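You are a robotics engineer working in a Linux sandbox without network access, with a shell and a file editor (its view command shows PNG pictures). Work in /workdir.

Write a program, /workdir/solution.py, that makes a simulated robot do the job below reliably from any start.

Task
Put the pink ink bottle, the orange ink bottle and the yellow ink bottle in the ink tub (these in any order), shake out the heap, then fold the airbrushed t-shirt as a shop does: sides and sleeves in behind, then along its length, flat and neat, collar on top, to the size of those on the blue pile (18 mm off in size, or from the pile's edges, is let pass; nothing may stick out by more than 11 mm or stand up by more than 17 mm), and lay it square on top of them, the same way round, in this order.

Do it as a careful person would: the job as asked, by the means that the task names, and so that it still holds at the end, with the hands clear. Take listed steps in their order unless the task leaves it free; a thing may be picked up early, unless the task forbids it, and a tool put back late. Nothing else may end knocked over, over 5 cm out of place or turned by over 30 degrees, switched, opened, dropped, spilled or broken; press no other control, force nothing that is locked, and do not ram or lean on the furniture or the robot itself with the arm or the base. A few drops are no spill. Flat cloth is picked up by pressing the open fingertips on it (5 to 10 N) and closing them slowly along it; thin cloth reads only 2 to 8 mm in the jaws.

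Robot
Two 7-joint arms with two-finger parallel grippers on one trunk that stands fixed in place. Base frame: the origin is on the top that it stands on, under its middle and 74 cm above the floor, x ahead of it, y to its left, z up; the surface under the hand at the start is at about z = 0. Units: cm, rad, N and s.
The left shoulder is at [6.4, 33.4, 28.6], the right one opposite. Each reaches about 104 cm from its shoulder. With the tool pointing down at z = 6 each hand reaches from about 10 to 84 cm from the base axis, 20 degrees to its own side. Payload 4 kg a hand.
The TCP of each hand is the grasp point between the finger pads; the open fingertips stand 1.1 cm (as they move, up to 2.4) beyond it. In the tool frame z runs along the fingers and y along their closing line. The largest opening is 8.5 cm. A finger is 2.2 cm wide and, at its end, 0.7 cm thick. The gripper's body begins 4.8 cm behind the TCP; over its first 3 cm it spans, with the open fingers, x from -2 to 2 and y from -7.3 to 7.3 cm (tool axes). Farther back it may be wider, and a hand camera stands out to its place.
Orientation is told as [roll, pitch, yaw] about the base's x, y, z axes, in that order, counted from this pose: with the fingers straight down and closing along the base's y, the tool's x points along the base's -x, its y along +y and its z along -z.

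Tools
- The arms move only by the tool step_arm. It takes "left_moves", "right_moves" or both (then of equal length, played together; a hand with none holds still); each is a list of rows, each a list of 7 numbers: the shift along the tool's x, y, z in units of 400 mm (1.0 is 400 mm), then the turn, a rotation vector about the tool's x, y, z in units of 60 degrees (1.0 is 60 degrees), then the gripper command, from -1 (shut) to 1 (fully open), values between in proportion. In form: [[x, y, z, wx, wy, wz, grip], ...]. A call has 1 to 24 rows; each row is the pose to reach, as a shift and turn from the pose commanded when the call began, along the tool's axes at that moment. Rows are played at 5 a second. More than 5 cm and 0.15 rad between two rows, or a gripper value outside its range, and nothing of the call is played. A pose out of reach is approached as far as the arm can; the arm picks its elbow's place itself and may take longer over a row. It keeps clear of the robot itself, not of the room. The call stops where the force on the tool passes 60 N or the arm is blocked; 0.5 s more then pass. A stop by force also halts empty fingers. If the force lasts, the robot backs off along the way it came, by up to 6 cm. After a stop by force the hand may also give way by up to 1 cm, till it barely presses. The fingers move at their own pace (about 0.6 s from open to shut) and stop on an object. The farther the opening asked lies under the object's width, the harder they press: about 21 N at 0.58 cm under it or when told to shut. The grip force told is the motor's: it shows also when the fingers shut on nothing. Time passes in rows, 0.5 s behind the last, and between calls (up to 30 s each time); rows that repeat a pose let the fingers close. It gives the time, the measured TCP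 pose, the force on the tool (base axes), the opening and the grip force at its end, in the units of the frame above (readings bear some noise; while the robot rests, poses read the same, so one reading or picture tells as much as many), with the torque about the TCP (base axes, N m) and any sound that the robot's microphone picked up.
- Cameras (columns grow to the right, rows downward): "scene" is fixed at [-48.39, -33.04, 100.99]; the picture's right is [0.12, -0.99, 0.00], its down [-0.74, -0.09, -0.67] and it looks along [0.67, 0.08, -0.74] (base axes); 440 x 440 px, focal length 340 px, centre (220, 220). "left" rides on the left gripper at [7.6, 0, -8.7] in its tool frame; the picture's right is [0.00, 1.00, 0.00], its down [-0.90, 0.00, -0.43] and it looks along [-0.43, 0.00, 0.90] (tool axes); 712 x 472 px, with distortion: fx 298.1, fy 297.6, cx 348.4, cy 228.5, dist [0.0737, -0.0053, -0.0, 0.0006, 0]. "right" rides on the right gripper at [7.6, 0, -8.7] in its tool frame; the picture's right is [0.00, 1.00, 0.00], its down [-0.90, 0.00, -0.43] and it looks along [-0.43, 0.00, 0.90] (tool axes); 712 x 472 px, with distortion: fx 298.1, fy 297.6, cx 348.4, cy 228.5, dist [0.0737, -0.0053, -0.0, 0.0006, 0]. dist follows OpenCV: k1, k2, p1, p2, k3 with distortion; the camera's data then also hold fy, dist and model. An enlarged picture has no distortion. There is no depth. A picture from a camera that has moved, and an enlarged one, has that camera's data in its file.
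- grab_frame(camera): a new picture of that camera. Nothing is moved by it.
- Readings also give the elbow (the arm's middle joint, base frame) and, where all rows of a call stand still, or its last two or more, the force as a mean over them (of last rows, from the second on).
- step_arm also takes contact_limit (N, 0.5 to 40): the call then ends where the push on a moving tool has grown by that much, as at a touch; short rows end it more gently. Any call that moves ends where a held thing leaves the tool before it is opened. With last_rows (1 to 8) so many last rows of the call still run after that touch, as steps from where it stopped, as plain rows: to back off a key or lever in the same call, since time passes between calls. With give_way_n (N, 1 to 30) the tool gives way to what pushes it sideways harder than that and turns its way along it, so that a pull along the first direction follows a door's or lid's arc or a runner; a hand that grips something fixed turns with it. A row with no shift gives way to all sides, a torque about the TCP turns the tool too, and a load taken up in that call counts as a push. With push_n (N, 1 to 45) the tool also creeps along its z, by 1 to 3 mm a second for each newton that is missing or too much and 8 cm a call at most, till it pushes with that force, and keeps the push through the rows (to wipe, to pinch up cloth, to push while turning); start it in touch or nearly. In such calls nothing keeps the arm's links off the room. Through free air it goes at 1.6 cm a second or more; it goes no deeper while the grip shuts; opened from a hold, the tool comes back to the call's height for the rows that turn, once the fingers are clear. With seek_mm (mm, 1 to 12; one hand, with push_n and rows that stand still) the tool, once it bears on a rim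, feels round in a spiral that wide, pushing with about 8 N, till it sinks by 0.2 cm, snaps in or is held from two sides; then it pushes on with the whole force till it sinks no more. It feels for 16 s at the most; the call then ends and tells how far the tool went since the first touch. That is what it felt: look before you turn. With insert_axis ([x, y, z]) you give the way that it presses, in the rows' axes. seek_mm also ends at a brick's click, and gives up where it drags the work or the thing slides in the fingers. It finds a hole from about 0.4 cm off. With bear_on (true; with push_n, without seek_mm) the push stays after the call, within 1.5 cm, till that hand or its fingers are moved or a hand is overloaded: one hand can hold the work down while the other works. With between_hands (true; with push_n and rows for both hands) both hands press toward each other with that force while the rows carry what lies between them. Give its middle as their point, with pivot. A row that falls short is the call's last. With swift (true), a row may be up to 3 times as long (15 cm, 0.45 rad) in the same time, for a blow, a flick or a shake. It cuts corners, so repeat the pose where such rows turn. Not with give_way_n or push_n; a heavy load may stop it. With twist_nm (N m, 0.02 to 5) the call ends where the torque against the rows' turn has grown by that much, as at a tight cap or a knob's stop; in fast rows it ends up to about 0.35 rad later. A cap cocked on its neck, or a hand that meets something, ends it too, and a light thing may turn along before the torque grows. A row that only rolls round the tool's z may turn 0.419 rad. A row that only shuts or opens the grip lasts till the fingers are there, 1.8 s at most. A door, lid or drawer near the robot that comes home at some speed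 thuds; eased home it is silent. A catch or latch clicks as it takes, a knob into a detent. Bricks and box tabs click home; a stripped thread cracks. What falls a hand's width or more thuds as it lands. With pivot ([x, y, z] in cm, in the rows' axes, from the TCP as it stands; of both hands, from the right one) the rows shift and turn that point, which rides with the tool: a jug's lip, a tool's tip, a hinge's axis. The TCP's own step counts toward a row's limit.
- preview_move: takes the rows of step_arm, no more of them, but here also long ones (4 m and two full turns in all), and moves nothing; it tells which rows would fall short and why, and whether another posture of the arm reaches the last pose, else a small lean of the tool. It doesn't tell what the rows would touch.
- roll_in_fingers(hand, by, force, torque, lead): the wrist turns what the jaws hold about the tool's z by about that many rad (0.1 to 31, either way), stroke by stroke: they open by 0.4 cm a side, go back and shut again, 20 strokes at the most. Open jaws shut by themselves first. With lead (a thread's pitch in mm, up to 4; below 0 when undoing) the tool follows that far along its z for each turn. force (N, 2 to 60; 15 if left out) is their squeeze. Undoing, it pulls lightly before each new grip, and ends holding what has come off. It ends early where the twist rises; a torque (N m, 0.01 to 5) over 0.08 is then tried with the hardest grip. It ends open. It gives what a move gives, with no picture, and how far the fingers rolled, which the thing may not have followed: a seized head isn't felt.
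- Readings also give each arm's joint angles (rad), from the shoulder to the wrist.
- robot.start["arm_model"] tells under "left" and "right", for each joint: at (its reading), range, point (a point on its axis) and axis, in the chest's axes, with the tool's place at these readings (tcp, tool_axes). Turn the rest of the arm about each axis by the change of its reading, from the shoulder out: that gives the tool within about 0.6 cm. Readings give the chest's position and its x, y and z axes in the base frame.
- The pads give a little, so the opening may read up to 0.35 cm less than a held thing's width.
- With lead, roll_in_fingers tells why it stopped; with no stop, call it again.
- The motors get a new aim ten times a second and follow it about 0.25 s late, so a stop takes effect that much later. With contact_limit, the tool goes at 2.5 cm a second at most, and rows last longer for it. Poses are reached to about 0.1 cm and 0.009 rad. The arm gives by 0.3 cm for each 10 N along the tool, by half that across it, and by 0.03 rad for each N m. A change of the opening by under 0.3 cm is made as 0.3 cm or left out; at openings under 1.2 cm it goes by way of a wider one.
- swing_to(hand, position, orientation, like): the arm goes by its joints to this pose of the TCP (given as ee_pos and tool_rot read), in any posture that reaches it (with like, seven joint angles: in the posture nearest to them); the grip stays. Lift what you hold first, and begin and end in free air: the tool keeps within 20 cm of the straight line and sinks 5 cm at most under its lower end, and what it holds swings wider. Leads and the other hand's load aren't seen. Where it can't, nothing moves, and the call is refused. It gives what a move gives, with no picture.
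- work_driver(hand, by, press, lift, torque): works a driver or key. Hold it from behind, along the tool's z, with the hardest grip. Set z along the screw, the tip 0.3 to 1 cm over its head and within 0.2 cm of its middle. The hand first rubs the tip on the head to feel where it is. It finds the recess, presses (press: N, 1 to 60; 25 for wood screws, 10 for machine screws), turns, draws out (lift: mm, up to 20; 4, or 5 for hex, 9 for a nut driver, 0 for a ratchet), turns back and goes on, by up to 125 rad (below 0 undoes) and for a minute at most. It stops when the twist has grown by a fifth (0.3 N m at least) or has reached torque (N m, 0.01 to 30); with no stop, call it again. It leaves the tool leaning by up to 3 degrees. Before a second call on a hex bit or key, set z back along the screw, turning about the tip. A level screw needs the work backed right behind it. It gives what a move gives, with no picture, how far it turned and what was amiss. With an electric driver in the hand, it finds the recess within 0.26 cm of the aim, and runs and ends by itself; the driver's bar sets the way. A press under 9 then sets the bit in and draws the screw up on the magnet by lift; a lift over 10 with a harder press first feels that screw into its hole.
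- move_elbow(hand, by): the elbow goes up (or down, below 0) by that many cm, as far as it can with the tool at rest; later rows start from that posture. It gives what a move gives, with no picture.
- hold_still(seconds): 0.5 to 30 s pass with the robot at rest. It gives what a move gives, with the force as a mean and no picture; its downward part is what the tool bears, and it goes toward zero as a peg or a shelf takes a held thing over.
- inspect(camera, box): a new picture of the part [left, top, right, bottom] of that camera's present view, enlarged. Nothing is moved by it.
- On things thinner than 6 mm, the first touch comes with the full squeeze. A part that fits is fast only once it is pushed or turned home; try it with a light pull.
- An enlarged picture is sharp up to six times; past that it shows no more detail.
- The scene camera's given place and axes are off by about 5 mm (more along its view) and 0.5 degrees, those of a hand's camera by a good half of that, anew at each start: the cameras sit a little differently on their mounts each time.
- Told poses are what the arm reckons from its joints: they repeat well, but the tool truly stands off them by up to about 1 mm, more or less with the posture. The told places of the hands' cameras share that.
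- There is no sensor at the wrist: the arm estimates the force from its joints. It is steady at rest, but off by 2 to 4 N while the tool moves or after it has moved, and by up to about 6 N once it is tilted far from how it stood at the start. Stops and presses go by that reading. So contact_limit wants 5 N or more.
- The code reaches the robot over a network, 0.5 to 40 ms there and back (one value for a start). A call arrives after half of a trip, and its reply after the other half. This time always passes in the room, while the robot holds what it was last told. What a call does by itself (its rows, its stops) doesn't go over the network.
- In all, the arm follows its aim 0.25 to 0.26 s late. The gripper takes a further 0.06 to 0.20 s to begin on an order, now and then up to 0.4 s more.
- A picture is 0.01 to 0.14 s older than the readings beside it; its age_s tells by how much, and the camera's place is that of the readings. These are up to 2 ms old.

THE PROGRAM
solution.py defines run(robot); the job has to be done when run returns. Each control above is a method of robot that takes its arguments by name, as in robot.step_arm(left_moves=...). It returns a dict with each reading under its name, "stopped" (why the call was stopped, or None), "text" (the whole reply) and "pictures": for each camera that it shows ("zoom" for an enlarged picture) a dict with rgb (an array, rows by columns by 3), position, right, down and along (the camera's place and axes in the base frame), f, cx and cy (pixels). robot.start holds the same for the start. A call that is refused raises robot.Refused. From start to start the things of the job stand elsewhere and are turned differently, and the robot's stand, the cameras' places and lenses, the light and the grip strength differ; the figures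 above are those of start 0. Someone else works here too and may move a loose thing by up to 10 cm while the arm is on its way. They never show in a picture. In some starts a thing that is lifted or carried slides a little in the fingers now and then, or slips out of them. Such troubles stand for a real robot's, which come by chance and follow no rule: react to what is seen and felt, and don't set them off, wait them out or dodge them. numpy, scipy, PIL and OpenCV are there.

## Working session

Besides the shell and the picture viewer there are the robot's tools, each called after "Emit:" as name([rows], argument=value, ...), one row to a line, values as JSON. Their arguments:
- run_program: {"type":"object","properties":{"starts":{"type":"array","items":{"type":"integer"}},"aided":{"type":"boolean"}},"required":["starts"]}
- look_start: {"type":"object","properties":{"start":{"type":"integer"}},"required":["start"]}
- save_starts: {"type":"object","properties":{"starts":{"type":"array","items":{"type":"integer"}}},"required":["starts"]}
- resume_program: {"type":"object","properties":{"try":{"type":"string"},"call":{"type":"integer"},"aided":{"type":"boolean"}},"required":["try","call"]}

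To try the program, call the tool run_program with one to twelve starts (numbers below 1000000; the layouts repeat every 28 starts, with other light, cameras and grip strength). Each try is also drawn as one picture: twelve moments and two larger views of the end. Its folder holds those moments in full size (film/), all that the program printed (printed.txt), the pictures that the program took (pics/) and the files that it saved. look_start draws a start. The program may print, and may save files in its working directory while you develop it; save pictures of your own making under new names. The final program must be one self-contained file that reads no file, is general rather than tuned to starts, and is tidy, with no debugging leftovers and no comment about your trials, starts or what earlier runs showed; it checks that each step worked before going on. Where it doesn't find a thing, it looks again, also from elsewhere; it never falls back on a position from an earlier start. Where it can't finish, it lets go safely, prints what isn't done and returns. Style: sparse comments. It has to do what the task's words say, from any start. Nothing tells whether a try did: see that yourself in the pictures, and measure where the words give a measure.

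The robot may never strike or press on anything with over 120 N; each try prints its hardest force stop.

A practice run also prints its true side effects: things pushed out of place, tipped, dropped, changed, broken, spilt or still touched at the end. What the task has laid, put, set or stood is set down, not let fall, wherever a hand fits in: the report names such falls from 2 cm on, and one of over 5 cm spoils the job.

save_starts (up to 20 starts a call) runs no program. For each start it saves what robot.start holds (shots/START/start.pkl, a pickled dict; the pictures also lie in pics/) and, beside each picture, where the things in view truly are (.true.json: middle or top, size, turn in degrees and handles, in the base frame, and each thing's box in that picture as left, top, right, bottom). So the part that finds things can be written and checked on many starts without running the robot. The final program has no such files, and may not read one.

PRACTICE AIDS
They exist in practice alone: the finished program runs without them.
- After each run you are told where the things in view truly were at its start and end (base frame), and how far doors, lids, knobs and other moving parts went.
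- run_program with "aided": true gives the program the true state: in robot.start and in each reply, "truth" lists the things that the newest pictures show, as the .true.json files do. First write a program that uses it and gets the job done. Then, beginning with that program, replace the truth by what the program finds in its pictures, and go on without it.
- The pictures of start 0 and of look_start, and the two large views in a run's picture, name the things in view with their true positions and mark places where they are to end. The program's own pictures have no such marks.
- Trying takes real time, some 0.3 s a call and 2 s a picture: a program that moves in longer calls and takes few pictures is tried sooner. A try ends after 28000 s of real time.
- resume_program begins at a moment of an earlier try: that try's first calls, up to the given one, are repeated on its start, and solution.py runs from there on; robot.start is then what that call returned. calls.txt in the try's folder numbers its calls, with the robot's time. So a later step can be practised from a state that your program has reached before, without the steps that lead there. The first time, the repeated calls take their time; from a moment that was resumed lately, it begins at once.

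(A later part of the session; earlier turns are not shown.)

```bash
cd /workdir; cat src/p5*.py src/p6*.py
```

```text
# ---------------------------------------------------------------- seeing the shirt

# The open shirt: x runs from the hem to the collar. This is its left half.
HALF_SHIRT = np.array([[0, 0], [0, 17.1], [28.9, 17.7], [28.3, 21.9], [37, 27.2], [44.4, 14.9], [47.5, 6.7], [48.5, 5.6], [47.4, 0]])
HEM_CORNER, SLEEVE_TIP, SHOULDER_SEAM = HALF_SHIRT[[1, 4, 5]]
PRINT_AT, PRINT_RADIUS = np.array([28.5, 0.]), 8.


def resampled(polygon, step):
    closed = np.vstack([polygon, polygon[:1]])
    along = np.r_[0, np.cumsum(norm(np.diff(closed, axis=0)))]
    steps = np.arange(0, along[-1], step)
    return np.column_stack([np.interp(steps, along, closed[:, i]) for i in (0, 1)])


class Shape:
    """A region of a grid, with its outline (anticlockwise, a point each cm) and the distance from that."""

    def __init__(self, grid, mask):
        self.grid, self.mask, self.area = grid, mask, grid.area(mask)
        self.field = ndimage.gaussian_filter(grid.depth(mask), .7)
        self.slope = np.gradient(ndimage.gaussian_filter(self.field, .6 / grid.cell), grid.cell)
        outline = ndimage.gaussian_filter1d(grid.outline(mask), 1.5, axis=0, mode='wrap')
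        self.outline = resampled(outline if (perp(outline) * np.roll(outline, -1, 0)).sum() > 0 else outline[::-1], 1.)

    def depth(self, xy):
        return self.grid.sample(self.field, xy, -20.)

    def inward(self, xy):
        return unit(np.stack([self.grid.sample(slope, xy) for slope in self.slope], -1))

    def edge(self, start, direction, reach=9.):
        """Where a ray from inside leaves the region, or None."""
        ray = start + np.arange(0, reach, .1)[:, None] * direction
        outside = self.depth(ray) < 0
        return ray[outside.argmax()] if outside.any() and not outside[0] else None


def pattern():
    polygon = np.vstack([HALF_SHIRT, HALF_SHIRT[-2:0:-1] * [1, -1]])
    grid = Grid(polygon, 15, .25)
    corners = np.round((polygon - grid.origin) / grid.cell)[:, ::-1].astype(np.int32)
    return Shape(grid, cv2.fillPoly(np.zeros(grid.xy.shape[:2], np.uint8), [corners], 1) > 0)


PATTERN = pattern()


class Match:
    """A pose of the open shirt's pattern, and which points of its outline the seen outline bears out."""

    def __init__(self, shirt, frame):
        self.frame = frame = np.array(frame)
        normals = PATTERN.inward(PATTERN.outline)
        for tolerance in (1.6, 1.3, 1., 1., .8, .8, .8):
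            points, turned = to_world(frame, PATTERN.outline), to_world([0, 0, frame[2]], normals)
            depth, inward = shirt.depth(points), shirt.inward(points)
            self.fits = np.exp(-.5 * (depth / tolerance) ** 2) * ((inward * turned).sum(1) > .8) * (np.abs(depth) < 2 * tolerance)
            slope = np.column_stack([inward, (inward * perp(points - frame[:2])).sum(1)]) * self.fits[:, None]
            frame -= np.linalg.solve(slope.T @ slope + np.diag([.3, .3, 100.]), slope.T @ (depth * self.fits))
        self.stray = 4. * (PATTERN.depth(to_local(frame, shirt.samples)) < -1.2).sum()
        self.score = self.fits.sum() - .12 * self.stray
        self.print_seen = (norm(to_local(frame, shirt.printed) - PRINT_AT) < PRINT_RADIUS + 3).sum() * shirt.grid.cell ** 2

    def near(self, point, radius):
        """The share of the outline round a point of the pattern that fits."""
        return self.fits[norm(PATTERN.outline - point) < radius].mean()

    def flat_side(self, side):
        """Whether that side lies out flat, from the hem corner by the sleeve to the shoulder."""
        parts = ((HEM_CORNER, 8, .55), ([16, 17.4], 8, .65), (SLEEVE_TIP, 8, .5), ([46, 10], 5, .5))
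        return all(self.near(np.multiply(point, [1, side]), radius) > least for point, radius, least in parts)


class Shirt(Shape):
    """The shirt as seen from above."""

    def __init__(self, room, views, near, z=.5):
        grid = Grid(near, 32, .3)
        blocks = [thing for name, thing in room.things.items() if name not in (*HANDS, 'mast')]
        mosaic = Mosaic(grid, views, z, blocks)
        blue, inset = mosaic(View.shirt_blue), -room.bench.distance(grid.xy)
        cloth = np.where(inset > 1, mosaic(View.shirt) > .42, (blue > .7) & (inset > -4))
        cloth, blue = grid.opened(grid.closed(cloth, .6), .6), blue > .7
        parts = sorted(grid.parts(cloth, 25), key=lambda part: -(part & blue).sum())
        if not parts or grid.area(parts[0] & blue) < 20:
            raise Failed('the shirt is not in sight')
        super().__init__(grid, ndimage.binary_fill_holes(parts[0]))
        self.printed = grid.xy[grid.opened(mosaic(View.inked) > .5, .6) & self.mask]
        spots = product(*(np.arange(low, high, 2.) for low, high in zip(self.outline.min(0), self.outline.max(0))))
        self.samples = spots[self.depth(spots) > 0]
        self.views, self.z = views, z

    def unseen_rim(self, room):
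        """Points next to the shirt that the hands' cameras have not seen."""
        rim = self.outline - 1.5 * self.inward(self.outline)
        rim = at_height(rim[room.free(rim) > 2.5], .5)
        return rim[~np.any([view.sees(rim) for view in self.views if view.hand], 0)]

    def tips(self):
        """The corners of the outline: (point, inward direction, share of a disc round it that is cloth)."""
        disc = product(np.arange(-4.5, 4.6, .5), np.arange(-4.5, 4.6, .5))
        disc = disc[norm(disc) < 4.6]
        inside = self.depth(self.outline[:, None] + disc) > 0
        share = inside.mean(1)
        corner = (share == ndimage.minimum_filter1d(share, 9, mode='wrap')) & (share < .41)
        return [(self.outline[i], unit(disc[inside[i]].mean(0)), share[i]) for i in np.flatnonzero(corner)]

    def match(self):
        """The pose of the open shirt that explains most of the outline."""
        chords = []
        for outline, step in ((self.outline, 2), (PATTERN.outline, 1)):
            a, b = outline[::step], np.roll(outline, -12, 0)[::step]
            chords.append(((a + b) / 2, angle(b - a), norm(b - a)))
        (middle, turn, length), (own_middle, own_turn, own_length) = chords
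        i, j = np.nonzero(np.abs(length[:, None] - own_length) < 1.)
        turn = turn[i] - own_turn[j]
        frames = at_height(to_world(at_height(middle[i], turn), -own_middle[j]), turn)
        score = 3 * np.exp(-.5 * (self.depth(to_world(frames[:, None], PATTERN.outline[::3])) / 1.2) ** 2).sum(1)
        frames, score = frames[np.argsort(-score)[:900]], np.sort(score)[::-1][:900]
        score = score - .12 * 16 * (PATTERN.depth(to_local(frames[:, None], self.samples[::4])) < -2).sum(1)
        matches = []
        for _ in range(20):
            best = frames[score.argmax()]
            matches.append(Match(self, best))
            score[(norm(to_world(frames, PRINT_AT) - to_world(best, PRINT_AT)) < 2.5) & (np.abs(wrap(frames[:, 2] - best[2])) < .12)] = -1e3
        return max(matches, key=lambda match: match.score + .1 * min(match.print_seen, 150))


def see_shirt(rig, near, z):
    """Looks at the shirt where it should be, then round about, then all over the bench."""
    room, views = rig.room, []
    near = near[room.bench.distance(near) < 4]
    for search in range(3):
        if search == 0 and len(near):
            views.append(rig.look(at_height(near, z)))
        else:
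            rig.survey(views, .5 * search)
            near = room.bench.corners()
        try:
            shirt = Shirt(room, views + [rig.view('scene')], near, z)
            break
        except Failed:
            shirt = None
    if shirt is None:
        raise Failed('the shirt is not in sight')
    for _ in range(3):
        rim = shirt.unseen_rim(room)
        if len(rim) < 2:
            break
        around = (shirt.outline - 2 * shirt.inward(shirt.outline))[::8]
        beyond = rim[:, :2] - 5 * shirt.inward(rim)
        points = np.vstack([around, beyond[np.linspace(0, len(rim) - 1, len(around)).astype(int)]])
        views.append(rig.look(at_height(points, 0.), avoid=views))
        shirt = Shirt(room, views + shirt.views[-1:], shirt.outline, z)
    return shirt

# ---------------------------------------------------------------- planning what the hands do with cloth

class Reach:
    """Rasters of the free part of the bench, and of how easily each hand gets to a place or pinches there."""
    HEIGHTS, CLOSINGS = (3., 30., 55., 72.), 12

    def __init__(self, room):
        self.room, self.grid = room, Grid(room.bench.corners(), 18, 3.)
        self.ease, self.pinch_ease, self.fine = {}, {}, Grid(room.bench.corners(), 18, 1.)
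        posts = [room.things[name].distance(self.fine.xy) for name in (*HANDS, 'mast')]
        self.space = np.minimum(room.free(self.fine.xy, ignore=('pile',)), np.min(posts, 0) - 2)
        self.kept_free = room.things['pile']
        self.headroom = np.min(posts + [room.wall_gap(self.fine.xy)], 0) - 2
        spots = to_world(room.bench.frame, product(*(np.arange(-half, half, 2.) for half in room.bench.size / 2)))
        self.spots = spots[room.free(spots, ignore=('pile',)) > 1]
        self.frames = np.concatenate([at_height(self.spots, room.bench.frame[2] + turn) for turn in np.arange(36) * np.pi / 18])
        near = room.bench.distance(self.grid.xy) < 18
        for hand in HANDS:
            az = azimuth(hand, self.grid.xy[near])
            for z in self.HEIGHTS:
                leans = np.arange(-.3, .76, .15) if z < 10 else np.arange(0, 1.6, .25)
                options = state(self.grid.xy[near], z, az, leans[:, None, None] * heading(az), 4.)
                ease = np.minimum(room.margin(hand, options, ignore=('pile',)), 8.) - (z < 10) * 7 * np.abs(leans)[:, None]
                self.ease[hand, z] = np.full(near.shape, -30.)
                self.ease[hand, z][near] = ease.max(0)
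            self.pinch_ease[hand] = self.rate_pinches(hand)

    def rate_pinches(self, hand):
        near = (self.room.bench.distance(self.grid.xy) < 4) & (self.ease[hand, 3.] > -8)
        xy, table = self.grid.xy[near], np.full((self.CLOSINGS, *near.shape), -30.)
        az, leans = azimuth(hand, xy), np.array([-.7, -.45, -.22, 0, .22, .45, .7])[:, None]
        for k in range(2 * self.CLOSINGS):
            yaw = az + wrap(k * np.pi / self.CLOSINGS + np.pi / 2 - az)
            lean = leans[..., None] * heading(yaw)
            margin = self.room.margin(hand, state(xy - 2.2 * lean, 2.5, yaw, lean, 4.5), ignore=('pile',))
            score = np.minimum(margin, 6) - 7 * np.abs(leans) - .3 * np.abs(yaw - az)
            table[k % self.CLOSINGS][near] = np.maximum(table[k % self.CLOSINGS][near], score.max(0))
        table = np.max([table, np.roll(table, 1, 0) - 1, np.roll(table, -1, 0) - 1], 0)
        return np.concatenate([table, table[:1]])

    def free(self, xy, give=0.):
        """The room for cloth to lie here; it may overlap other things by the give, but has to keep off the tub."""
        space = np.minimum(self.fine.sample(self.space, xy, -20.), self.kept_free.distance(xy))
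        return np.minimum(space + give, 2 * self.room.things['tub'].distance(xy) - 4)

    def tall(self, xy, overhang):
        """The room for cloth to hang here, which may be that far beyond the bench."""
        return np.minimum(self.fine.sample(self.headroom, xy, -20.), overhang - self.room.bench.distance(xy))

    def of(self, hand, xy, z=3.):
        level = min(self.HEIGHTS, key=lambda height: abs(height - z))
        return self.grid.sample(self.ease[hand, level], xy, -30.)

    def of_pinch(self, hand, xy, closing):
        index = [closing % np.pi * self.CLOSINGS / np.pi, *((xy - self.grid.origin) / self.grid.cell).T]
        return ndimage.map_coordinates(self.pinch_ease[hand], index, order=1, cval=-30.)

    def of_pair(self, frames, points, closing=None, ends=None, hands=HANDS):
        """For each frame, the ease of pinching two of its points, the first with one of these hands, and of taking them on."""
        options = []
        for first in hands:
            ease = []
            for pair, direction in [(points, closing)] + ([] if ends is None else [(ends, None)]):
                spots = dict(zip((first, OTHER[first]), (to_world(frames, point) for point in pair)))
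                ease.append(uncrossed(spots['left'], spots['right']) + 3)
                ease += [self.of(hand, xy) if direction is None else self.of_pinch(hand, xy, frames[:, 2] + direction)
                         for hand, xy in spots.items()]
            options.append(np.min(ease, 0))
        return np.max(options, 0)


def uncrossed(left, right):
    """Positive where the hands can stand at these two points without the arms crossing."""
    left, right = np.asarray(left)[..., :2], np.asarray(right)[..., :2]
    gaps = []
    for hand, own, foreign in (('left', left, right), ('right', right, left)):
        arm = own - SHOULDER[hand][:2]
        t = np.clip(((foreign - SHOULDER[hand][:2]) * arm).sum(-1) / (1e-6 + (arm ** 2).sum(-1)), 0, 1)
        side = (unit(perp(arm)) * (foreign - own)).sum(-1) * (1 if hand == 'right' else -1)
        gaps.append(norm(SHOULDER[hand][:2] + t[..., None] * arm - foreign) * np.where((side < 0) & (t < 1), -1, 1))
    return np.minimum(*gaps) - 12


def pinches(room, hand, xy, closing, slack, opening, step, ignore):
    """For each way round, the best states that put both fingertips on the point, closing about along a direction.

    The finger that lies ahead in that direction stands higher by the step."""
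    found = []
    for flip in (0., np.pi):
        turn, lean = product(np.linspace(-slack, slack, 5), np.arange(-.75, .76, .075)).T
        az = azimuth(hand, xy)
        yaw = az + wrap(closing + np.pi / 2 + flip - az) + turn
        leans = lean[:, None] * heading(yaw) + step / opening * heading(closing + turn)
        tip = tip_length(opening)
        options = state(xy - tip * np.sinc(lean / np.pi)[:, None] * leans,
                        step / 2 * (1 + 1.4 / opening) + tip * np.cos(norm(leans)) + .9 * np.abs(np.sin(lean)), yaw, leans, opening)
        margin = np.minimum(room.margin(hand, options, ignore=ignore), room.margin(hand, changed(options, (0, 0, 9))))
        score = np.minimum(margin, 6) + 3 * np.minimum(margin - 1, 0) - 7 * np.abs(lean) - 2.5 * np.abs(turn) - .5 * np.abs(yaw - az)
        best = [i for i in np.argsort(-score)[:45] if margin[i] > 0]
        if best:
            found.append((score[best], options[best]))
    return found


def grips(room, points, closings, slack, opening, hands=HANDS, step=0., ignore=()):
    """Ways to pinch one point or two, the first with one of these hands: (score, {hand: state}), in the points' order."""
    def ways(hand, i):
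        return pinches(room, hand, points[i], closings[i], slack, opening, step, ignore)

    if len(points) == 1:
        return [(scores[0], {hand: states[0]}) for hand in hands for scores, states in ways(hand, 0)]
    found = []
    for first in hands:
        if uncrossed(*(points if first == 'left' else points[::-1])) > -6:
            for (one, a), (two, b) in itertools.product(ways(first, 0), ways(OTHER[first], 1)):
< truncated lines 274-284 >
...LDER[hand][:2]))
    other = None
    for hand in (hands + hands[:1])[:2 * len(hands) - 1]:
        keys[hand] = fit_leans(room, hand, keys[hand], fixed, other, wish=wishes[hand] if wishes else 0.)[0]
        other = posture(hand, keys[hand])[1]
    return keys


def middle(states):
    return np.mean([tips_of(s) for s in states.values()], 0)


def spread_to(states, span):
    """Two hands' states, moved along the line between them to that distance."""
    centre = middle(states)
    return {hand: changed(s, centre + span / 2 * unit(s[:2] - centre) - s[:2]) for hand, s in states.items()}


def drawing(drop, run):
    """The way (rows x, z) of a hold that draws its cloth down flat behind it, and ends at x = 0."""
    back = np.minimum(run, [run, .74 * drop + 2, .44 * drop + 2, .14 * drop + 2, 1.5, 0.])
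    return np.column_stack([-back, [drop + 1.5, .8 * drop + 1, .5 * drop + 1, .15 * drop + 2, 3.4, 3.]])


def turn_between(starts, ends):
    """How far two hands turn about each other from their starts to their ends, without crossing."""
    return (wrap(angle(ends['left'] - ends['right']) - np.pi / 2)
            - wrap(angle(starts['left'][:2] - starts['right'][:2]) - np.pi / 2))


class Lay:
    """Lifting held cloth, carrying it and letting it down along a way (rows x, z) in a frame.

    drop is how far the cloth hangs down, turn how far the hold is turned while carried (None: as suits the arm).
    The fingers end tilted backward by the tilt, and go on by the stroke after letting go."""

    def __init__(self, starts, frame, turn, drop, way, tilt=0., stroke=0.):
        self.starts, self.frame, self.turn, self.drop, self.way = starts, frame, turn, drop, way
        self.tilt, self.stroke = tilt, stroke
        self.carry, self.rows, self.score = None, None, -np.inf

    def carry_keys(self, room, bulge):
        """The keys up to where the cloth hangs ready, and the hanging cloth's gap from the robot and the bench's edge."""
        here, ready = middle(self.starts), to_world(self.frame, [self.way[0, 0], 0.])
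        halfway = (here + ready) / 2
        via = halfway + bulge * unit(halfway - np.mean([SHOULDER[hand][:2] for hand in self.starts], 0))
        t = np.array([0, 0, 0, .1, .32, .55, .78, 1])[:, None]
        path, keys = (1 - t) ** 2 * here + 2 * t * (1 - t) * via + t * t * ready, {}
        for hand, start in self.starts.items():
            keys[hand] = k = np.repeat(changed(start, opening=0.)[None], len(t), 0)
            if self.turn is None:
                k[:, :2] += path - here
                k[:, 3] = azimuth(hand, path) + (1 - .7 * t[:, 0]) * (start[3] - azimuth(hand, start))
            else:
                k[:, :2] += to_world(at_height(path, t[:, 0] * self.turn), tips_of(start) - here) - tips_of(start)
                k[:, 3] += t[:, 0] * self.turn
        ends = [k[2:, :2] for k in keys.values()]
        sheet = np.linspace(ends[0], ends[-1], 7)
        sheet = np.linspace(sheet[:, :-1], sheet[:, 1:], 3)
        below = [thing.height for thing in room.things.values() if thing.height < 12 and thing.distance(sheet).min() < 12]
        height = min(max(self.drop + 2.5 + 1.3 * max(below, default=0.), self.way[0, 1] + 1), 76.)
        for k in keys.values():
            k[1:, 2] = np.maximum(k[0, 2], [k[0, 2] + 6, .5 * height, .92 * height] + [height] * 4)
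        tall = min(room.things[name].distance(sheet).min() for name in (*HANDS, 'mast'))
        return keys, min(tall - 6, room.wall_gap(sheet).min() - 4, 3 - room.bench.distance(sheet).max(), 0) - .4 * len(below)

    def descent_keys(self, room, ready):
        """The keys down to where the hands let go, and one more for the end of the stroke."""
        way = np.vstack([self.way, self.way[-1] + [self.stroke + 1, .3]])
        path, keys = to_world(self.frame, way * [1, 0]), {}
        for hand, s in ready.items():
            keys[hand] = k = np.repeat(s[None], len(path) + 1, 0)
            k[1:, :3] = at_height(path + s[:2] - middle(ready), way[:, 1])
            if self.turn is None:
                k[:, 3] += azimuth(hand, k) - azimuth(hand, s)
        tilt = -self.tilt * np.minimum(np.linspace(0, 1.15, len(path) + 1), 1)[:, None] * heading(self.frame[2])
        return with_leans(room, keys, (0,), {hand: tilt + self.pitch(hand, k) for hand, k in keys.items()})

    def pitch(self, hand, keys):
        """The leans that keep a folded edge level in the jaws: those about the closing line that it was taken with."""
        start = self.starts.get(hand)
        return 0. if start is None or not self.tilt else start[4:6] @ heading(start[3]) * heading(keys[..., 3])

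    def rate_descent(self, rig, keys):
        margin = rig.margin(subdivide(keys), alone=len(keys) == 1).min()
        askew = max(norm(k[-2, 4:6] + self.tilt * heading(self.frame[2]) - self.pitch(hand, k[-2])) for hand, k in keys.items())
        return 1.5 * min(margin - 2, 0) - 3 * askew if margin > -.3 else -np.inf

    def work_out(self, rig, span=None):
        """Finds the best way, and scores it: 0 if nothing is tight."""
        room, best = rig.room, -np.inf
        for bulge in (0, 16, 32, -16):
            keys, clear = self.carry_keys(room, bulge)
            if clear < -9 or clear - .01 * abs(bulge) < best:
                continue
            keys = with_leans(room, keys, (0, 1), {hand: self.pitch(hand, k) for hand, k in keys.items()})
            margin = rig.margin(subdivide(keys), alone=len(keys) == 1).min()
            score = clear - .01 * abs(bulge) + 1.5 * min(margin - 2, 0)
            if margin > -.3 and score > best:
                self.carry, best = keys, score
        if self.carry is not None:
            ready = {hand: k[-1] for hand, k in self.carry.items()}
            keys = self.descent_keys(room, spread_to(ready, span) if span else ready)
            best += self.rate_descent(rig, keys)
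            self.rows = subdivide({hand: np.vstack([self.carry[hand], keys[hand]]) for hand in keys})
        return best


def places(reach, footprint, frames=None):
    """The frames where a footprint (rows x, y, give) fits on the bench, and how well."""
    frames = reach.frames if frames is None else frames
    space = np.full(len(frames), 4.)
    for x, y, give in footprint[np.argsort(-norm(footprint[:, :2]))]:
        space = np.minimum(space, reach.free(to_world(frames, [x, y]), give))
        frames, space = frames[space > -2.5], space[space > -2.5]
    return frames, space + 2 * np.minimum(space - 1, 0)


def distinct(frames, score, count, apart=5.):
    """The indices of the best frames that are not alike."""
    score, found = score.copy(), []
    while len(found) < count and len(score) and score.max() > -40:
        found.append(score.argmax())
        best = frames[found[-1]]
        score[(norm(frames[:, :2] - best[:2]) < apart) & (np.abs(wrap(frames[:, 2] - best[2])) < apart / 25)] = -np.inf
    return found


def lay_places(reach, orders, drop, footprint, later, span, side, stroke, neat):
    """Yields the hands, the run, the frames, the hands' ends and the scores of the lays that the rasters allow.

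    The footprint is given in the lay's frame with the first of the hands at +y; side -1 is its mirror image.
    later(frames, side) tells how easy the next step is from there. A short run crumples the cloth's far end."""
    for run, cost in ((drop + 3, 0.), (.76 * drop, 14. if neat else 3.5)):
        tracks = product(np.arange(-.6 * drop, stroke + 1, 5.), [-span / 2 - 1, span / 2 + 1], [30.])
        frames, base = places(reach, np.maximum(np.vstack([footprint * [1, side, 1], tracks]), [-run, -99, 0]))
        if not len(frames):
            continue
        ease, back = later(frames, side), heading(frames[:, 2])
        base = base - cost + np.minimum(ease, 5) - 5 + np.minimum(ease - 1, 0)
        for hands in orders:
            ends = {hand: to_world(frames, [0, sign * side * span / 2]) for hand, sign in zip(hands, (1, -1))}
            ease = [reach.of(hand, xy - share * run * back, z) for hand, xy in ends.items()
                    for share, z in ((0, 3), (.55, .5 * drop), (1, drop + 6))]
            ease += [*reach.tall(np.linspace(ends[hands[0]], ends[hands[-1]], 9) - run * back, 11. if span else 3.)]
            if len(hands) == 2:
                ease += [uncrossed(ends['left'] - s * back, ends['right'] - s * back) for s in (0, run)]
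            ease = np.min(ease, 0)
            yield hands, run, frames, ends, base + np.minimum(ease, 5) + 2 * np.minimum(ease - 2, 0)


def plan_lay(rig, reach, holds, drop, footprint, later, span=0., sides=(1,), stroke=0., neat=False):
    """Chooses a hold, a place for the cloth and the way there."""
    options, orders = [], sorted({tuple(starts) for _, starts in holds})
    if not holds:
        raise Failed('the shirt is out of reach')
    for side in sides:
        for hands, run, frames, ends, base in lay_places(reach, orders, drop, footprint, later, span, side, stroke, neat):
            for hold_score, starts in (hold for hold in holds if tuple(hold[1]) == hands):
                score = base + hold_score - .025 * norm(frames[:, :2] - run * heading(frames[:, 2]) - middle(starts))
                if span:
                    turn = turn_between(starts, ends)
                    roll = np.max([np.abs(starts[hand][3] + turn - azimuth(hand, ends[hand])) for hand in hands], 0)
                    score -= .7 * np.abs(turn) + 25 * np.maximum(roll - 2.4, 0)
                options += [(score[i], Lay(starts, frames[i], turn[i] if span else None, drop, drawing(drop, run), stroke=stroke))
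                            for i in distinct(frames, score, 6)]
    best = None
    for score, lay in sorted(options, key=lambda option: -option[0])[:24]:
        if score < (best.score + 1 if best else -40):
            break
        lay.score = score + lay.work_out(rig, span)
        if lay.score > (best.score if best else -40):
            best = lay
    if best is None:
        raise Failed('no place to lay the shirt')
    return best


def riding(s, frames):
    """The states of a hand that keeps its place on a thing which moves through these frames."""
    turns = frames[:, 2] - frames[0, 2]
    keys = np.repeat(s[..., None, :], len(frames), -2)
    keys[..., :2] = to_world(frames, to_local(frames[0], keys))
    keys[..., 3] += turns
    keys[..., 4:6] = to_world(at_height(0 * frames[:, :2], turns), keys[..., 4:6])
    return keys


def plan_slide(room, frames, spots, z, ignore=()):
    """The score and the keys of hands that press on these spots of a thing and take it through the frames."""
    def ways(hand, spot):
        xy = to_world(frames[0], spot)
        yaw, lean = product(azimuth(hand, xy) + np.arange(-2.4, 2.5, .3), np.arange(-.6, .61, .15)).T
        leans, tip = lean[:, None] * heading(yaw), tip_length(8.)
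        keys = riding(state(xy - tip * leans, z + tip * np.cos(lean) + .9 * np.abs(np.sin(lean)), yaw, leans, 8.), frames)
        margin = room.margin(hand, keys, ignore=ignore).min(1)
        score = np.minimum(margin, 5) - 99 * (margin < 0) - 6 * np.abs(lean) - .3 * np.abs(keys[..., 3] - azimuth(hand, keys)).max(1)
        return [(score[i], keys[i]) for i in np.argsort(-score)[:6]]

    options = []
    for hands in (HANDS, HANDS[::-1]):
        for choice in itertools.product(*map(ways, hands, spots)):
            keys = {hand: k for hand, (_, k) in zip(hands, choice)}
            gap = arm_gap(*(posture(hand, k)[1] for hand, k in keys.items())).min() if len(keys) == 2 else 9.
            options.append((min(score for score, _ in choice) + min(gap - 3, 0) - 99 * (gap < 0), keys))
    return max(options, key=lambda option: option[0])


class Routes:
    """The ways on which hands that press on some spots of a flat thing can slide it to a goal: (frame, score)."""
    LINK = 3.8

    def __init__(self, reach, frames, fit, spots, goals):
        self.room, self.spots = reach.room, spots
        ease = np.concatenate([reach.of_pair(frames, spots, hands=[hand]) if len(spots) == 2 else reach.of(hand, frames)
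                               for hand in HANDS])
        fit, layers = np.tile(fit, 2), np.repeat([0, 1], len(frames))
        usable = (ease > 0) & (fit > -3.5)
        self.frames, self.layers = np.tile(frames, (2, 1))[usable], layers[usable]
        toll = (1 + np.maximum(3 - fit, 0) + .7 * np.maximum(5 - ease, 0))[usable]
        points, count = self.embedded(self.frames, self.layers), len(self.frames)
        self.tree = spatial.cKDTree(points)
        i, j = self.tree.query_pairs(self.LINK, output_type='ndarray').T
        links = [(i, j, .006 * norm(points[i] - points[j]) * (toll[i] + toll[j]) + .8 * (self.layers[i] != self.layers[j]))]
        for (goal, score), layer in itertools.product(goals, (0, 1)):
            distance, node = self.tree.query(self.embedded(goal, layer))
            if distance < 1:
                links.append(([count], [node], [max(6 - score, .01)]))
        i, j, weight = map(np.concatenate, zip(*links))
        graph = sparse.csr_matrix((weight, (i, j)), (count + 1, count + 1))
        self.cost, self.following = dijkstra(graph, False, count, True)

    def embedded(self, frames, layers):
        return np.concatenate([at_height(frames, layers * (self.LINK - .05)), 14 * heading(frames[..., 2])], -1)

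    def entry(self, frames, count=1):
        """For each frame, the score of the best route from there, and its first node."""
        distance, nodes = np.concatenate([self.tree.query(self.embedded(frames, layer), np.arange(count) + 1, distance_upper_bound=14)
                                          for layer in (0, 1)], -1)
        nodes = nodes.astype(int)
        score = np.maximum(5 - self.cost[nodes] - .25 * distance, -30.)
        return score.max(-1), np.take_along_axis(nodes, score.argmax(-1)[..., None], -1)[..., 0]

    def leg(self, frame):
        """The keys of the next slide from a frame."""
        score, node = self.entry(frame, 200)
        if score <= -30:
            raise Failed('the shirt cannot be slid anywhere')
        nodes = [node]
        while self.following[nodes[-1]] < len(self.frames) and self.layers[self.following[nodes[-1]]] == self.layers[node]:
            nodes.append(self.following[nodes[-1]])
        way = np.vstack([frame, self.frames[nodes]])
        way[:, 2] = np.unwrap(way[:, 2])
        for _ in range(8):
            way[1:-1] = (way[:-2] + 2 * way[1:-1] + way[2:]) / 4
        options = []
        for share in (1., .75, .5, .3):
            part = way[:max(2, round(share * len(way)))]
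            part = part[np.unique(np.linspace(0, len(part) - 1, 10).round().astype(int))]
            score, keys = plan_slide(self.room, part, self.spots, 1.2)
            options.append((score + 8 * share, keys))
        score, keys = max(options, key=lambda option: option[0])
        if score < -20:
            raise Failed('the shirt cannot be slid on')
        return keys
```

```bash
cd /workdir; cat src/p7*.py
```

```text
# ---------------------------------------------------------------- handling cloth

def along_jaws(s, vector):
    """The part of a level vector that lies along the closing line of the fingers."""
    closing = perp(heading(s[3]))
    return closing * (closing @ vector)


def closed_to(s, gap, toward):
    """The state at another opening, with the lower fingertip at its old height and the one on the side 'toward' in place."""
    axes = tool_axes(s)
    shift = (tip_length(s[6]) - tip_length(gap)) * axes[:, 2]
    shift += np.r_[along_jaws(s, toward), -abs(axes[2, 1])] * (s[6] - gap) / 2
    return changed(s, shift, opening=gap)


def best_of(plan, choices):
    """The best of the plans (score first) that can be made, or None."""
    options = []
    for choice in choices:
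        try:
            options.append(plan(*choice))
        except Failed as trouble:
            note('unplanned', plan.__name__, choice if len(str(choice)) < 60 else '', trouble)
    return max(options, key=lambda option: option[0], default=None)


class Handler:
    """Looks at the shirt, pinches it, lays it and slides it."""

    def __init__(self, rig):
        self.rig, self.room = rig, rig.room
        self.heap = self.room.things.pop('heap')
        self.reach = Reach(self.room)
        self.shirt, self.match, self.extra_press = None, None, 0.
        self.prospects, self.good_places = {}, []

    def look(self, near, z=.5):
        self.shirt = see_shirt(self.rig, np.asarray(near), z)
        self.match = self.shirt.match()

    def approach(self, starts):
        """Brings the hands over these states."""
        rig = self.rig
        hovers = {hand: changed(s, (0, 0, 9)) for hand, s in starts.items()}
        for i, hand in enumerate([*starts, *starts]):
            if np.abs(rig.aim[hand] - hovers[hand]).max() > .6:
                rig.travel(hand, hovers[hand], gap=-.4 if i else 1.)
                rig.settle(hand, 3.5)
        if max(np.abs(rig.aim[hand] - hovers[hand]).max() for hand in starts) > 1:
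            raise Failed('the arms are in each other\'s way')

    def check_unmoved(self, hand):
        """Makes sure that the hand's camera shows the shirt as it was last seen."""
        grid = Grid([self.rig.aim[hand][:2]], 8, .4)
        view = self.rig.view(hand)
        view.hiders = np.vstack([view.hiders, [[*changed(self.rig.aim[hand], (0, 0, z))[:3], 3.5] for z in (0, 3)]])
        mosaic = Mosaic(grid, [view], self.shirt.z + .3, [thing for thing in self.room.things.values() if thing.height < 12])
        depth = self.shirt.depth(grid.xy)
        clear = mosaic.seen & (np.abs(depth) > 1 + self.shirt.z) & (self.room.bench.distance(grid.xy) < -1)
        if grid.area(clear & np.where(depth > 0, mosaic(View.bench) > .5, mosaic(View.shirt_blue) > .7)) > 10:
            raise Missed('the shirt has been moved')

    def pinch(self, starts, toward=(0., 0.), feel=False, press=0., least=.12):
        """Presses the fingertips on the cloth and closes them along it; the finger on the side 'toward' stays put."""
        rig, press = self.rig, .25 + self.extra_press + press
        self.check_unmoved(next(iter(starts)))
        opening = next(iter(starts.values()))[6]
        if rig.play(rig.script(*starts).to({hand: changed(s, (0, 0, 1.2)) for hand, s in starts.items()}, 3.5)):
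            raise Failed('something is in the way of the fingers')
        if feel:
            rig.play(rig.script(*starts).wait(4), push_n=7)
            starts = {hand: changed(s, z=max(s[2], rig.aim[hand][2] - .15)) for hand, s in starts.items()}
        script = rig.script(*starts).to({hand: changed(s, (0, 0, -press)) for hand, s in starts.items()}, .5).wait(1)
        for gap in [*np.linspace(opening, 1.5, max(int(opening - .5), 2))[1:], 0.]:
            script.to({hand: changed(closed_to(s, gap, toward), (0, 0, -press)) for hand, s in starts.items()})
        rig.play(script.wait(2))
        rig.play(rig.script(*starts).by((0, 0, 1.25 + press)))
        if min(rig.width(hand) for hand in starts) < least:
            self.extra_press = min(self.extra_press + .15, .45)
            self.release(starts, -np.asarray(toward), 3.)
            raise Missed('the pinch missed')
        self.extra_press = 0.

    def release(self, hands, onward, stroke):
        """Opens the hands; with a direction, the rear finger stays put and then strokes the held edge over."""
        script, onward = self.rig.script(*hands), np.asarray(onward)
        for _ in range(2):
            script.to({hand: closed_to(s, s[6] + 2.2, -onward) for hand, s in script.last.items()})
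        keys = {hand: [s, changed(s, (*stroke * onward, .2)), changed(s, (*stroke * onward, 4.2)),
                       changed(s, (*stroke * onward, 8.7), opening=OPEN)] for hand, s in script.last.items()}
        keys = with_leans(self.room, keys, (0,), {hand: s[4:6] for hand, s in script.last.items()})
        script.wait(1).to({hand: k[1] for hand, k in keys.items()}, 1.)
        self.rig.play(script.to({hand: k[2:] for hand, k in keys.items()}))

    def stretch(self, lay, span):
        """Draws the hands apart till the cloth between them is taut, to that span at the most."""
        rig = self.rig
        now = {hand: rig.aim[hand] for hand in lay.starts}
        least = norm(np.subtract(*now.values())[:2])
        for width in np.arange(span, least + 1, -2.):
            wide = spread_to(now, width)
            if min(rig.margin(subdivide(keys)).min() for keys in
                   ({hand: [now[hand], wide[hand]] for hand in now}, lay.descent_keys(self.room, wide))) > -.3:
                if rig.play(rig.script(*now).to(wide, .5), contact_limit=5):
                    taut = {hand: rig.aim[hand] for hand in now}
                    rig.play(rig.script(*now).to(spread_to(taut, norm(np.subtract(*taut.values())[:2]) - 1.)))
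                return

    def shake(self, hands):
        script = self.rig.script(*hands)
        for _ in range(2):
            script.by((0, 0, -9), step=14).wait(1).by((0, 0, 9), step=14).wait(1)
        if self.rig.margin(script, alone=len(hands) == 1).min() > -.3:
            self.rig.play(script, swift=True)

    def clear_way(self, hand, rows, drop):
        """Takes the idle arm out of the way of a hand's rows and of the cloth that hangs from it."""
        cloth = np.concatenate([changed(rows[::3], (0, 0, -share * drop))[:, :3] for share in (.3, .6, .9)])
        self.rig.make_room(OTHER[hand], rows, cloth)
        if arm_gap(posture(hand, rows)[1], self.rig.balls(OTHER[hand])).min() < -.5:
            raise Failed('the arms are in each other\'s way')

    def take(self, lay, **how):
        self.approach(lay.starts)
        if len(lay.starts) == 1:
            self.clear_way(*next(iter(lay.rows.items())), lay.drop)
        self.pinch(lay.starts, **how)

    def lay_down(self, lay, shake=False, span=None):
        rig, hands = self.rig, list(lay.starts)
        rig.glide(rig.script(*hands).to({hand: keys[1:] for hand, keys in lay.carry.items()}))
        if span:
            self.stretch(lay, span)
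        if shake:
            self.shake(hands)
        note('hang', self)
        keys = lay.descent_keys(self.room, {hand: rig.aim[hand] for hand in hands})
        rig.glide(rig.script(*hands).to({hand: k[1:-1] for hand, k in keys.items()}))
        self.release(hands, heading(lay.frame[2]) * (lay.stroke > 0), lay.stroke)

    def slide(self, keys, push, check):
        """Presses the open fingertips on a thing and takes it along, as far as the arms can."""
        rig, starts = self.rig, {hand: k[0] for hand, k in keys.items()}
        self.approach(starts)
        if len(keys) == 1:
            self.clear_way(*next(iter(keys.items())), 0.)
        check(next(iter(keys)))
        rig.play(rig.script(*keys).to({hand: changed(s, (0, 0, 1.8)) for hand, s in starts.items()}).to(starts, .6))
        rig.play(rig.script(*keys).wait(8), push_n=push)
        keys = {hand: changed(k, z=rig.aim[hand][2] - .03 * push) for hand, k in keys.items()}
        rig.skim(rig.script(*keys).to(keys, 1.8, .11), ('pile',))
        rig.play(rig.script(*keys).by((0, 0, 9), opening=OPEN))

    def slid_to(self, frame, keys):
        """Where a slide has taken the thing that lay in this frame."""
        hand, k = next(iter(keys.items()))
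        start, now = k[0, [0, 1, 3]], self.rig.aim[hand][[0, 1, 3]]
        return shifted(now, to_local(start, frame), frame[2] - start[2])


# ---------------------------------------------------------------- shaking the shirt out

LONGEST_CHORD = 55.
LINE = np.array([[x, side * y, give] for x, y, give in ((2, 3, 0), (-12, 7, 0), (-25, 10, 1), (-38, 11, 1), (-50, 9, 1), (-56, 3, 2))
                 for side in (-1, 0, 1)], float)
EDGES = [('side', ('hem', 1), ('shoulder', 1)), ('side', ('shoulder', -1), ('hem', -1)),
         ('sleeve', ('hem', 1), ('sleeve', 1)), ('sleeve', ('sleeve', -1), ('hem', -1)),
         ('hem', ('hem', -1), ('hem', 1)), ('collar', ('shoulder', 1), ('shoulder', -1))]
EDGE_WORTH = {'side': 8., 'sleeve': 0., 'hem': -1., 'collar': 3.}


def lay_frame(a, b):
    """The frame, in the pattern's, of a lay that holds these two points of it."""
    return np.array([*(a + b) / 2, angle(a - b) - np.pi / 2])


def footprint_of(frame, give):
    """The part of the pattern that trails behind such a frame; the sleeves may lie less freely by the give."""
    points = np.vstack([PATTERN.outline[::6], HALF_SHIRT, HALF_SHIRT * [1, -1], product([10, 25, 40], [-8, 0, 8])])
    local = to_local(frame, points)
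    return np.column_stack([np.minimum(local[:, 0], 1.), local[:, 1], np.where(np.abs(points[:, 1]) > 18, give, 0.)])


def fold_line(side):
    return np.array([[2., 10.8 * side], [43.6, 10.8 * side]])


class Shaker(Handler):
    """Opens the heap: hangs it from a corner, then from two far corners, then by the ends of an edge."""

    def look_behind(self, lay, footprint):
        self.look(to_world(lay.frame, np.vstack([footprint[:, :2], footprint[:, :2] * [1, -1]]) * 1.05 + [2, 0]))

    def homeward(self, frames, ease):
        """The ease, less for frames far from where the shirt can be folded."""
        distance = norm(to_world(frames, [-15., 0.])[:, None] - self.good_places).min(1)
        return np.minimum(ease, 5) - .05 * np.maximum(distance - 35, 0)

    def corner_at(self, point, within):
        """The corner of the outline that stands for a corner of the pattern."""
        place = to_world(self.match.frame, point)
        tip = min(self.shirt.tips(), key=lambda tip: norm(tip[0] - place) + 15 * tip[2], default=None)
        if tip is None or norm(tip[0] - place) > within:
            raise Failed('that corner does not show')
        return tip

    def corner_holds(self, tips):
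        points = [point + 2 * inward for point, inward, _ in tips]
        if min(self.room.free(point) for point in points) < .5:
            return []
        return grips(self.room, points, [angle(inward) + np.pi / 2 for _, inward, _ in tips], .8, 4.)

    def plan_line(self, holds, drop=58.):
        def later(frames, _):
            return self.homeward(frames, self.reach.of_pair(frames, [[0, 0], [8 - drop, 0]]))

        return plan_lay(self.rig, self.reach, holds, drop, LINE * [drop / 58, 1, 1], later)

    def line_lay(self, tips):
        """Hangs the shirt from one of these corners, shakes it and draws it out in a line."""
        for tip in tips:
            try:
                lay = self.plan_line(self.corner_holds([tip]), 58. if self.shirt.area > 400 else 52.)
            except Failed:
                continue
            self.take(lay, feel=self.shirt.area < 620)
            self.lay_down(lay, shake=True)
            self.look_behind(lay, LINE)
            return [lay.frame[:2]]
        raise Failed('no corner of the shirt can be taken')

    def plan_chord(self, *tips):
        slack = norm(tips[0][0] - tips[1][0]) - 3
        span = min(slack + 6, LONGEST_CHORD)
        drop, half = 38. if span > 48 else 46., span / 2 + 2
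        half_print = ((1, half, 0), (1, half / 2, 0), (-.3 * drop, .8 * half, 1), (-.6 * drop, 17, 1), (-.9 * drop, 9, 3))
        footprint = np.array([[x, side * y, give] for x, y, give in half_print for side in (-1, 0, 1)])

        def later(frames, _):
            ease = [self.reach.of_pair(frames, [[0, side * half], [-32, -side * 6]]) for side in (-1, 1)]
            return self.homeward(frames, np.mean(ease, 0))

        lay = plan_lay(self.rig, self.reach, self.corner_holds(tips), drop, footprint, later, span, (1, -1))
        return lay.score, 'chord', lay, footprint, min(slack + 16, LONGEST_CHORD)

    def landmark(self, name, side):
        """Where the outline shows a hem corner, a sleeve's tip or a shoulder, and the pattern's point that is held there."""
        match = self.match
        if name != 'shoulder':
            corner, inset = (HEM_CORNER, [1.4, -1.4]) if name == 'hem' else (SLEEVE_TIP, [-.2, -2.])
            return self.corner_at(corner * [1, side], 12.), (corner + inset) * [1, side]
        inward = heading(match.frame[2] - side * 2.85)
        edge = self.shirt.edge(to_world(match.frame, SHOULDER_SEAM * [1, side]) + 4 * inward, -inward, 7.)
        if edge is None or match.near([46, 11 * side], 5) < .5:
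            raise Failed('that shoulder does not show')
        return (edge, inward, .5), (SHOULDER_SEAM + [-2., -.6]) * [1, side]

    def plan_edge(self, history, kind, *ends):
        """A lay by the two ends of one of the shirt's edges, that ends with the print up if it can."""
        tips, held = zip(*(self.landmark(*end) for end in ends))
        fit = [self.match.near(point, 7) for point in held]
        if kind == 'hem' and min(fit) < .45:
            raise Failed('the hem does not show')
        frame, span = lay_frame(*held), norm(held[0] - held[1])
        footprint, upward = footprint_of(frame, 4.), 1 if self.match.print_seen > 2 else -1

        def later(frames, mirror):
            options = []
            for hand, side in itertools.product(HANDS, (1, -1)):
                ease = self.reach.of_pair(frames, to_local(frame, fold_line(-side)) * [1, mirror],
                                          mirror * (np.pi / 2 - frame[2]), hands=[hand])
                further = mirror != upward or side not in (ends[0][1], ends[1][1])
                options.append(np.minimum(ease, np.minimum(self.prospects[hand, side * mirror], 5) - 5 * further))
            return self.homeward(frames, np.maximum(np.max(options, 0), -6))

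        lay = plan_lay(self.rig, self.reach, self.corner_holds(tips), -footprint[:, 0].min(), footprint, later, span, (1, -1), neat=True)
        if lay.score < -18:
            raise Failed('there is no room for that')
        return lay.score + 5 * sum(fit) + EDGE_WORTH[kind] - 8 * history[-3:].count(kind), kind, lay, footprint, span + .5

    def plan_spread(self, held, history):
        """The two-handed lay that opens the shirt further, or None; held is where the hands last let go."""
        tips = self.shirt.tips()
        if not history or 'line' not in history[-6:] and len(history) >= 6 or not tips:
            return None
        if self.match.score > 56:
            plan = best_of(self.plan_edge, [(history, *edge) for edge in EDGES])
            if plan:
                return plan
        near, pairs = [min(tips, key=lambda tip: norm(tip[0] - end) + 15 * tip[2]) for end in held], []
        if len(held) == 2 and self.shirt.area > 650 and history[-3:] != ['chord'] * 3:
            across = perp(unit(held[0] - held[1]))
            apex = max(tips, key=lambda tip: abs((tip[0] - held[0]) @ across) - 20 * tip[2])
            if abs((apex[0] - held[0]) @ across) > 16:
                pairs = [(tip, apex) for tip in near if norm(tip[0] - apex[0]) > 24]
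        if len(held) == 1:
            far = max(tips, key=lambda tip: norm(tip[0] - held[0]) - 25 * tip[2])
            pairs = [(near[0], far)] if norm(far[0] - near[0][0]) > 43 else []
        return best_of(self.plan_chord, pairs[-1:]) or best_of(self.plan_chord, pairs[:-1])

    def open_further(self, held, history):
        """Does one lay; returns where the hands let go."""
        plan = self.plan_spread(held, history)
        if plan is None:
            tips = self.shirt.tips()
            if len(held) == 1:
                tips.sort(key=lambda tip: 25 * tip[2] - norm(tip[0] - held[0]))
            else:
                tips.sort(key=lambda tip: tip[2] + .2 * np.random.random())
            kind, held = 'line', self.line_lay(tips)
        else:
            _, kind, lay, footprint, span = plan
            note('lay', kind, lay.score, lay.frame, lay.way[0], span, lay.starts)
            self.take(lay)
            self.lay_down(lay, shake=True, span=span)
            held = [self.rig.aim[hand][:2].copy() for hand in lay.starts]
            self.look_behind(lay, footprint)
        history.append(kind)
        note('did', kind)
        return held

    def free_hands(self):
        """After a mishap: lays down what is still held and opens the hands; returns where the shirt may be."""
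        rig = self.rig
        holding = [hand for hand in HANDS if rig.aim[hand][6] < 1 and rig.width(hand) > .12]
        near = [self.shirt.outline[::6]] + [rig.aim[hand][:2] + 15 * heading(np.arange(6)) for hand in HANDS if rig.aim[hand][6] < 1]
        for hand in HANDS:
            if hand not in holding and (rig.aim[hand][6] < OPEN or rig.aim[hand][2] < 10):
                rig.let_go(hand)
        if len(holding) == 2 and rig.aim['left'][2] > 12:
            rig.let_go(holding.pop(), rig.aim['right'][2])
        if len(holding) == 1 and rig.aim[holding[0]][2] > 12:
            try:
                lay = self.plan_line([(0., {holding[0]: rig.aim[holding[0]]})])
                self.clear_way(holding[0], lay.rows[holding[0]], lay.drop)
                self.lay_down(lay)
                near, holding = [to_world(lay.frame, LINE[:, :2])], []
            except Failed:
                pass
        for hand in holding:
            rig.let_go(hand)
        return np.vstack(near)
```

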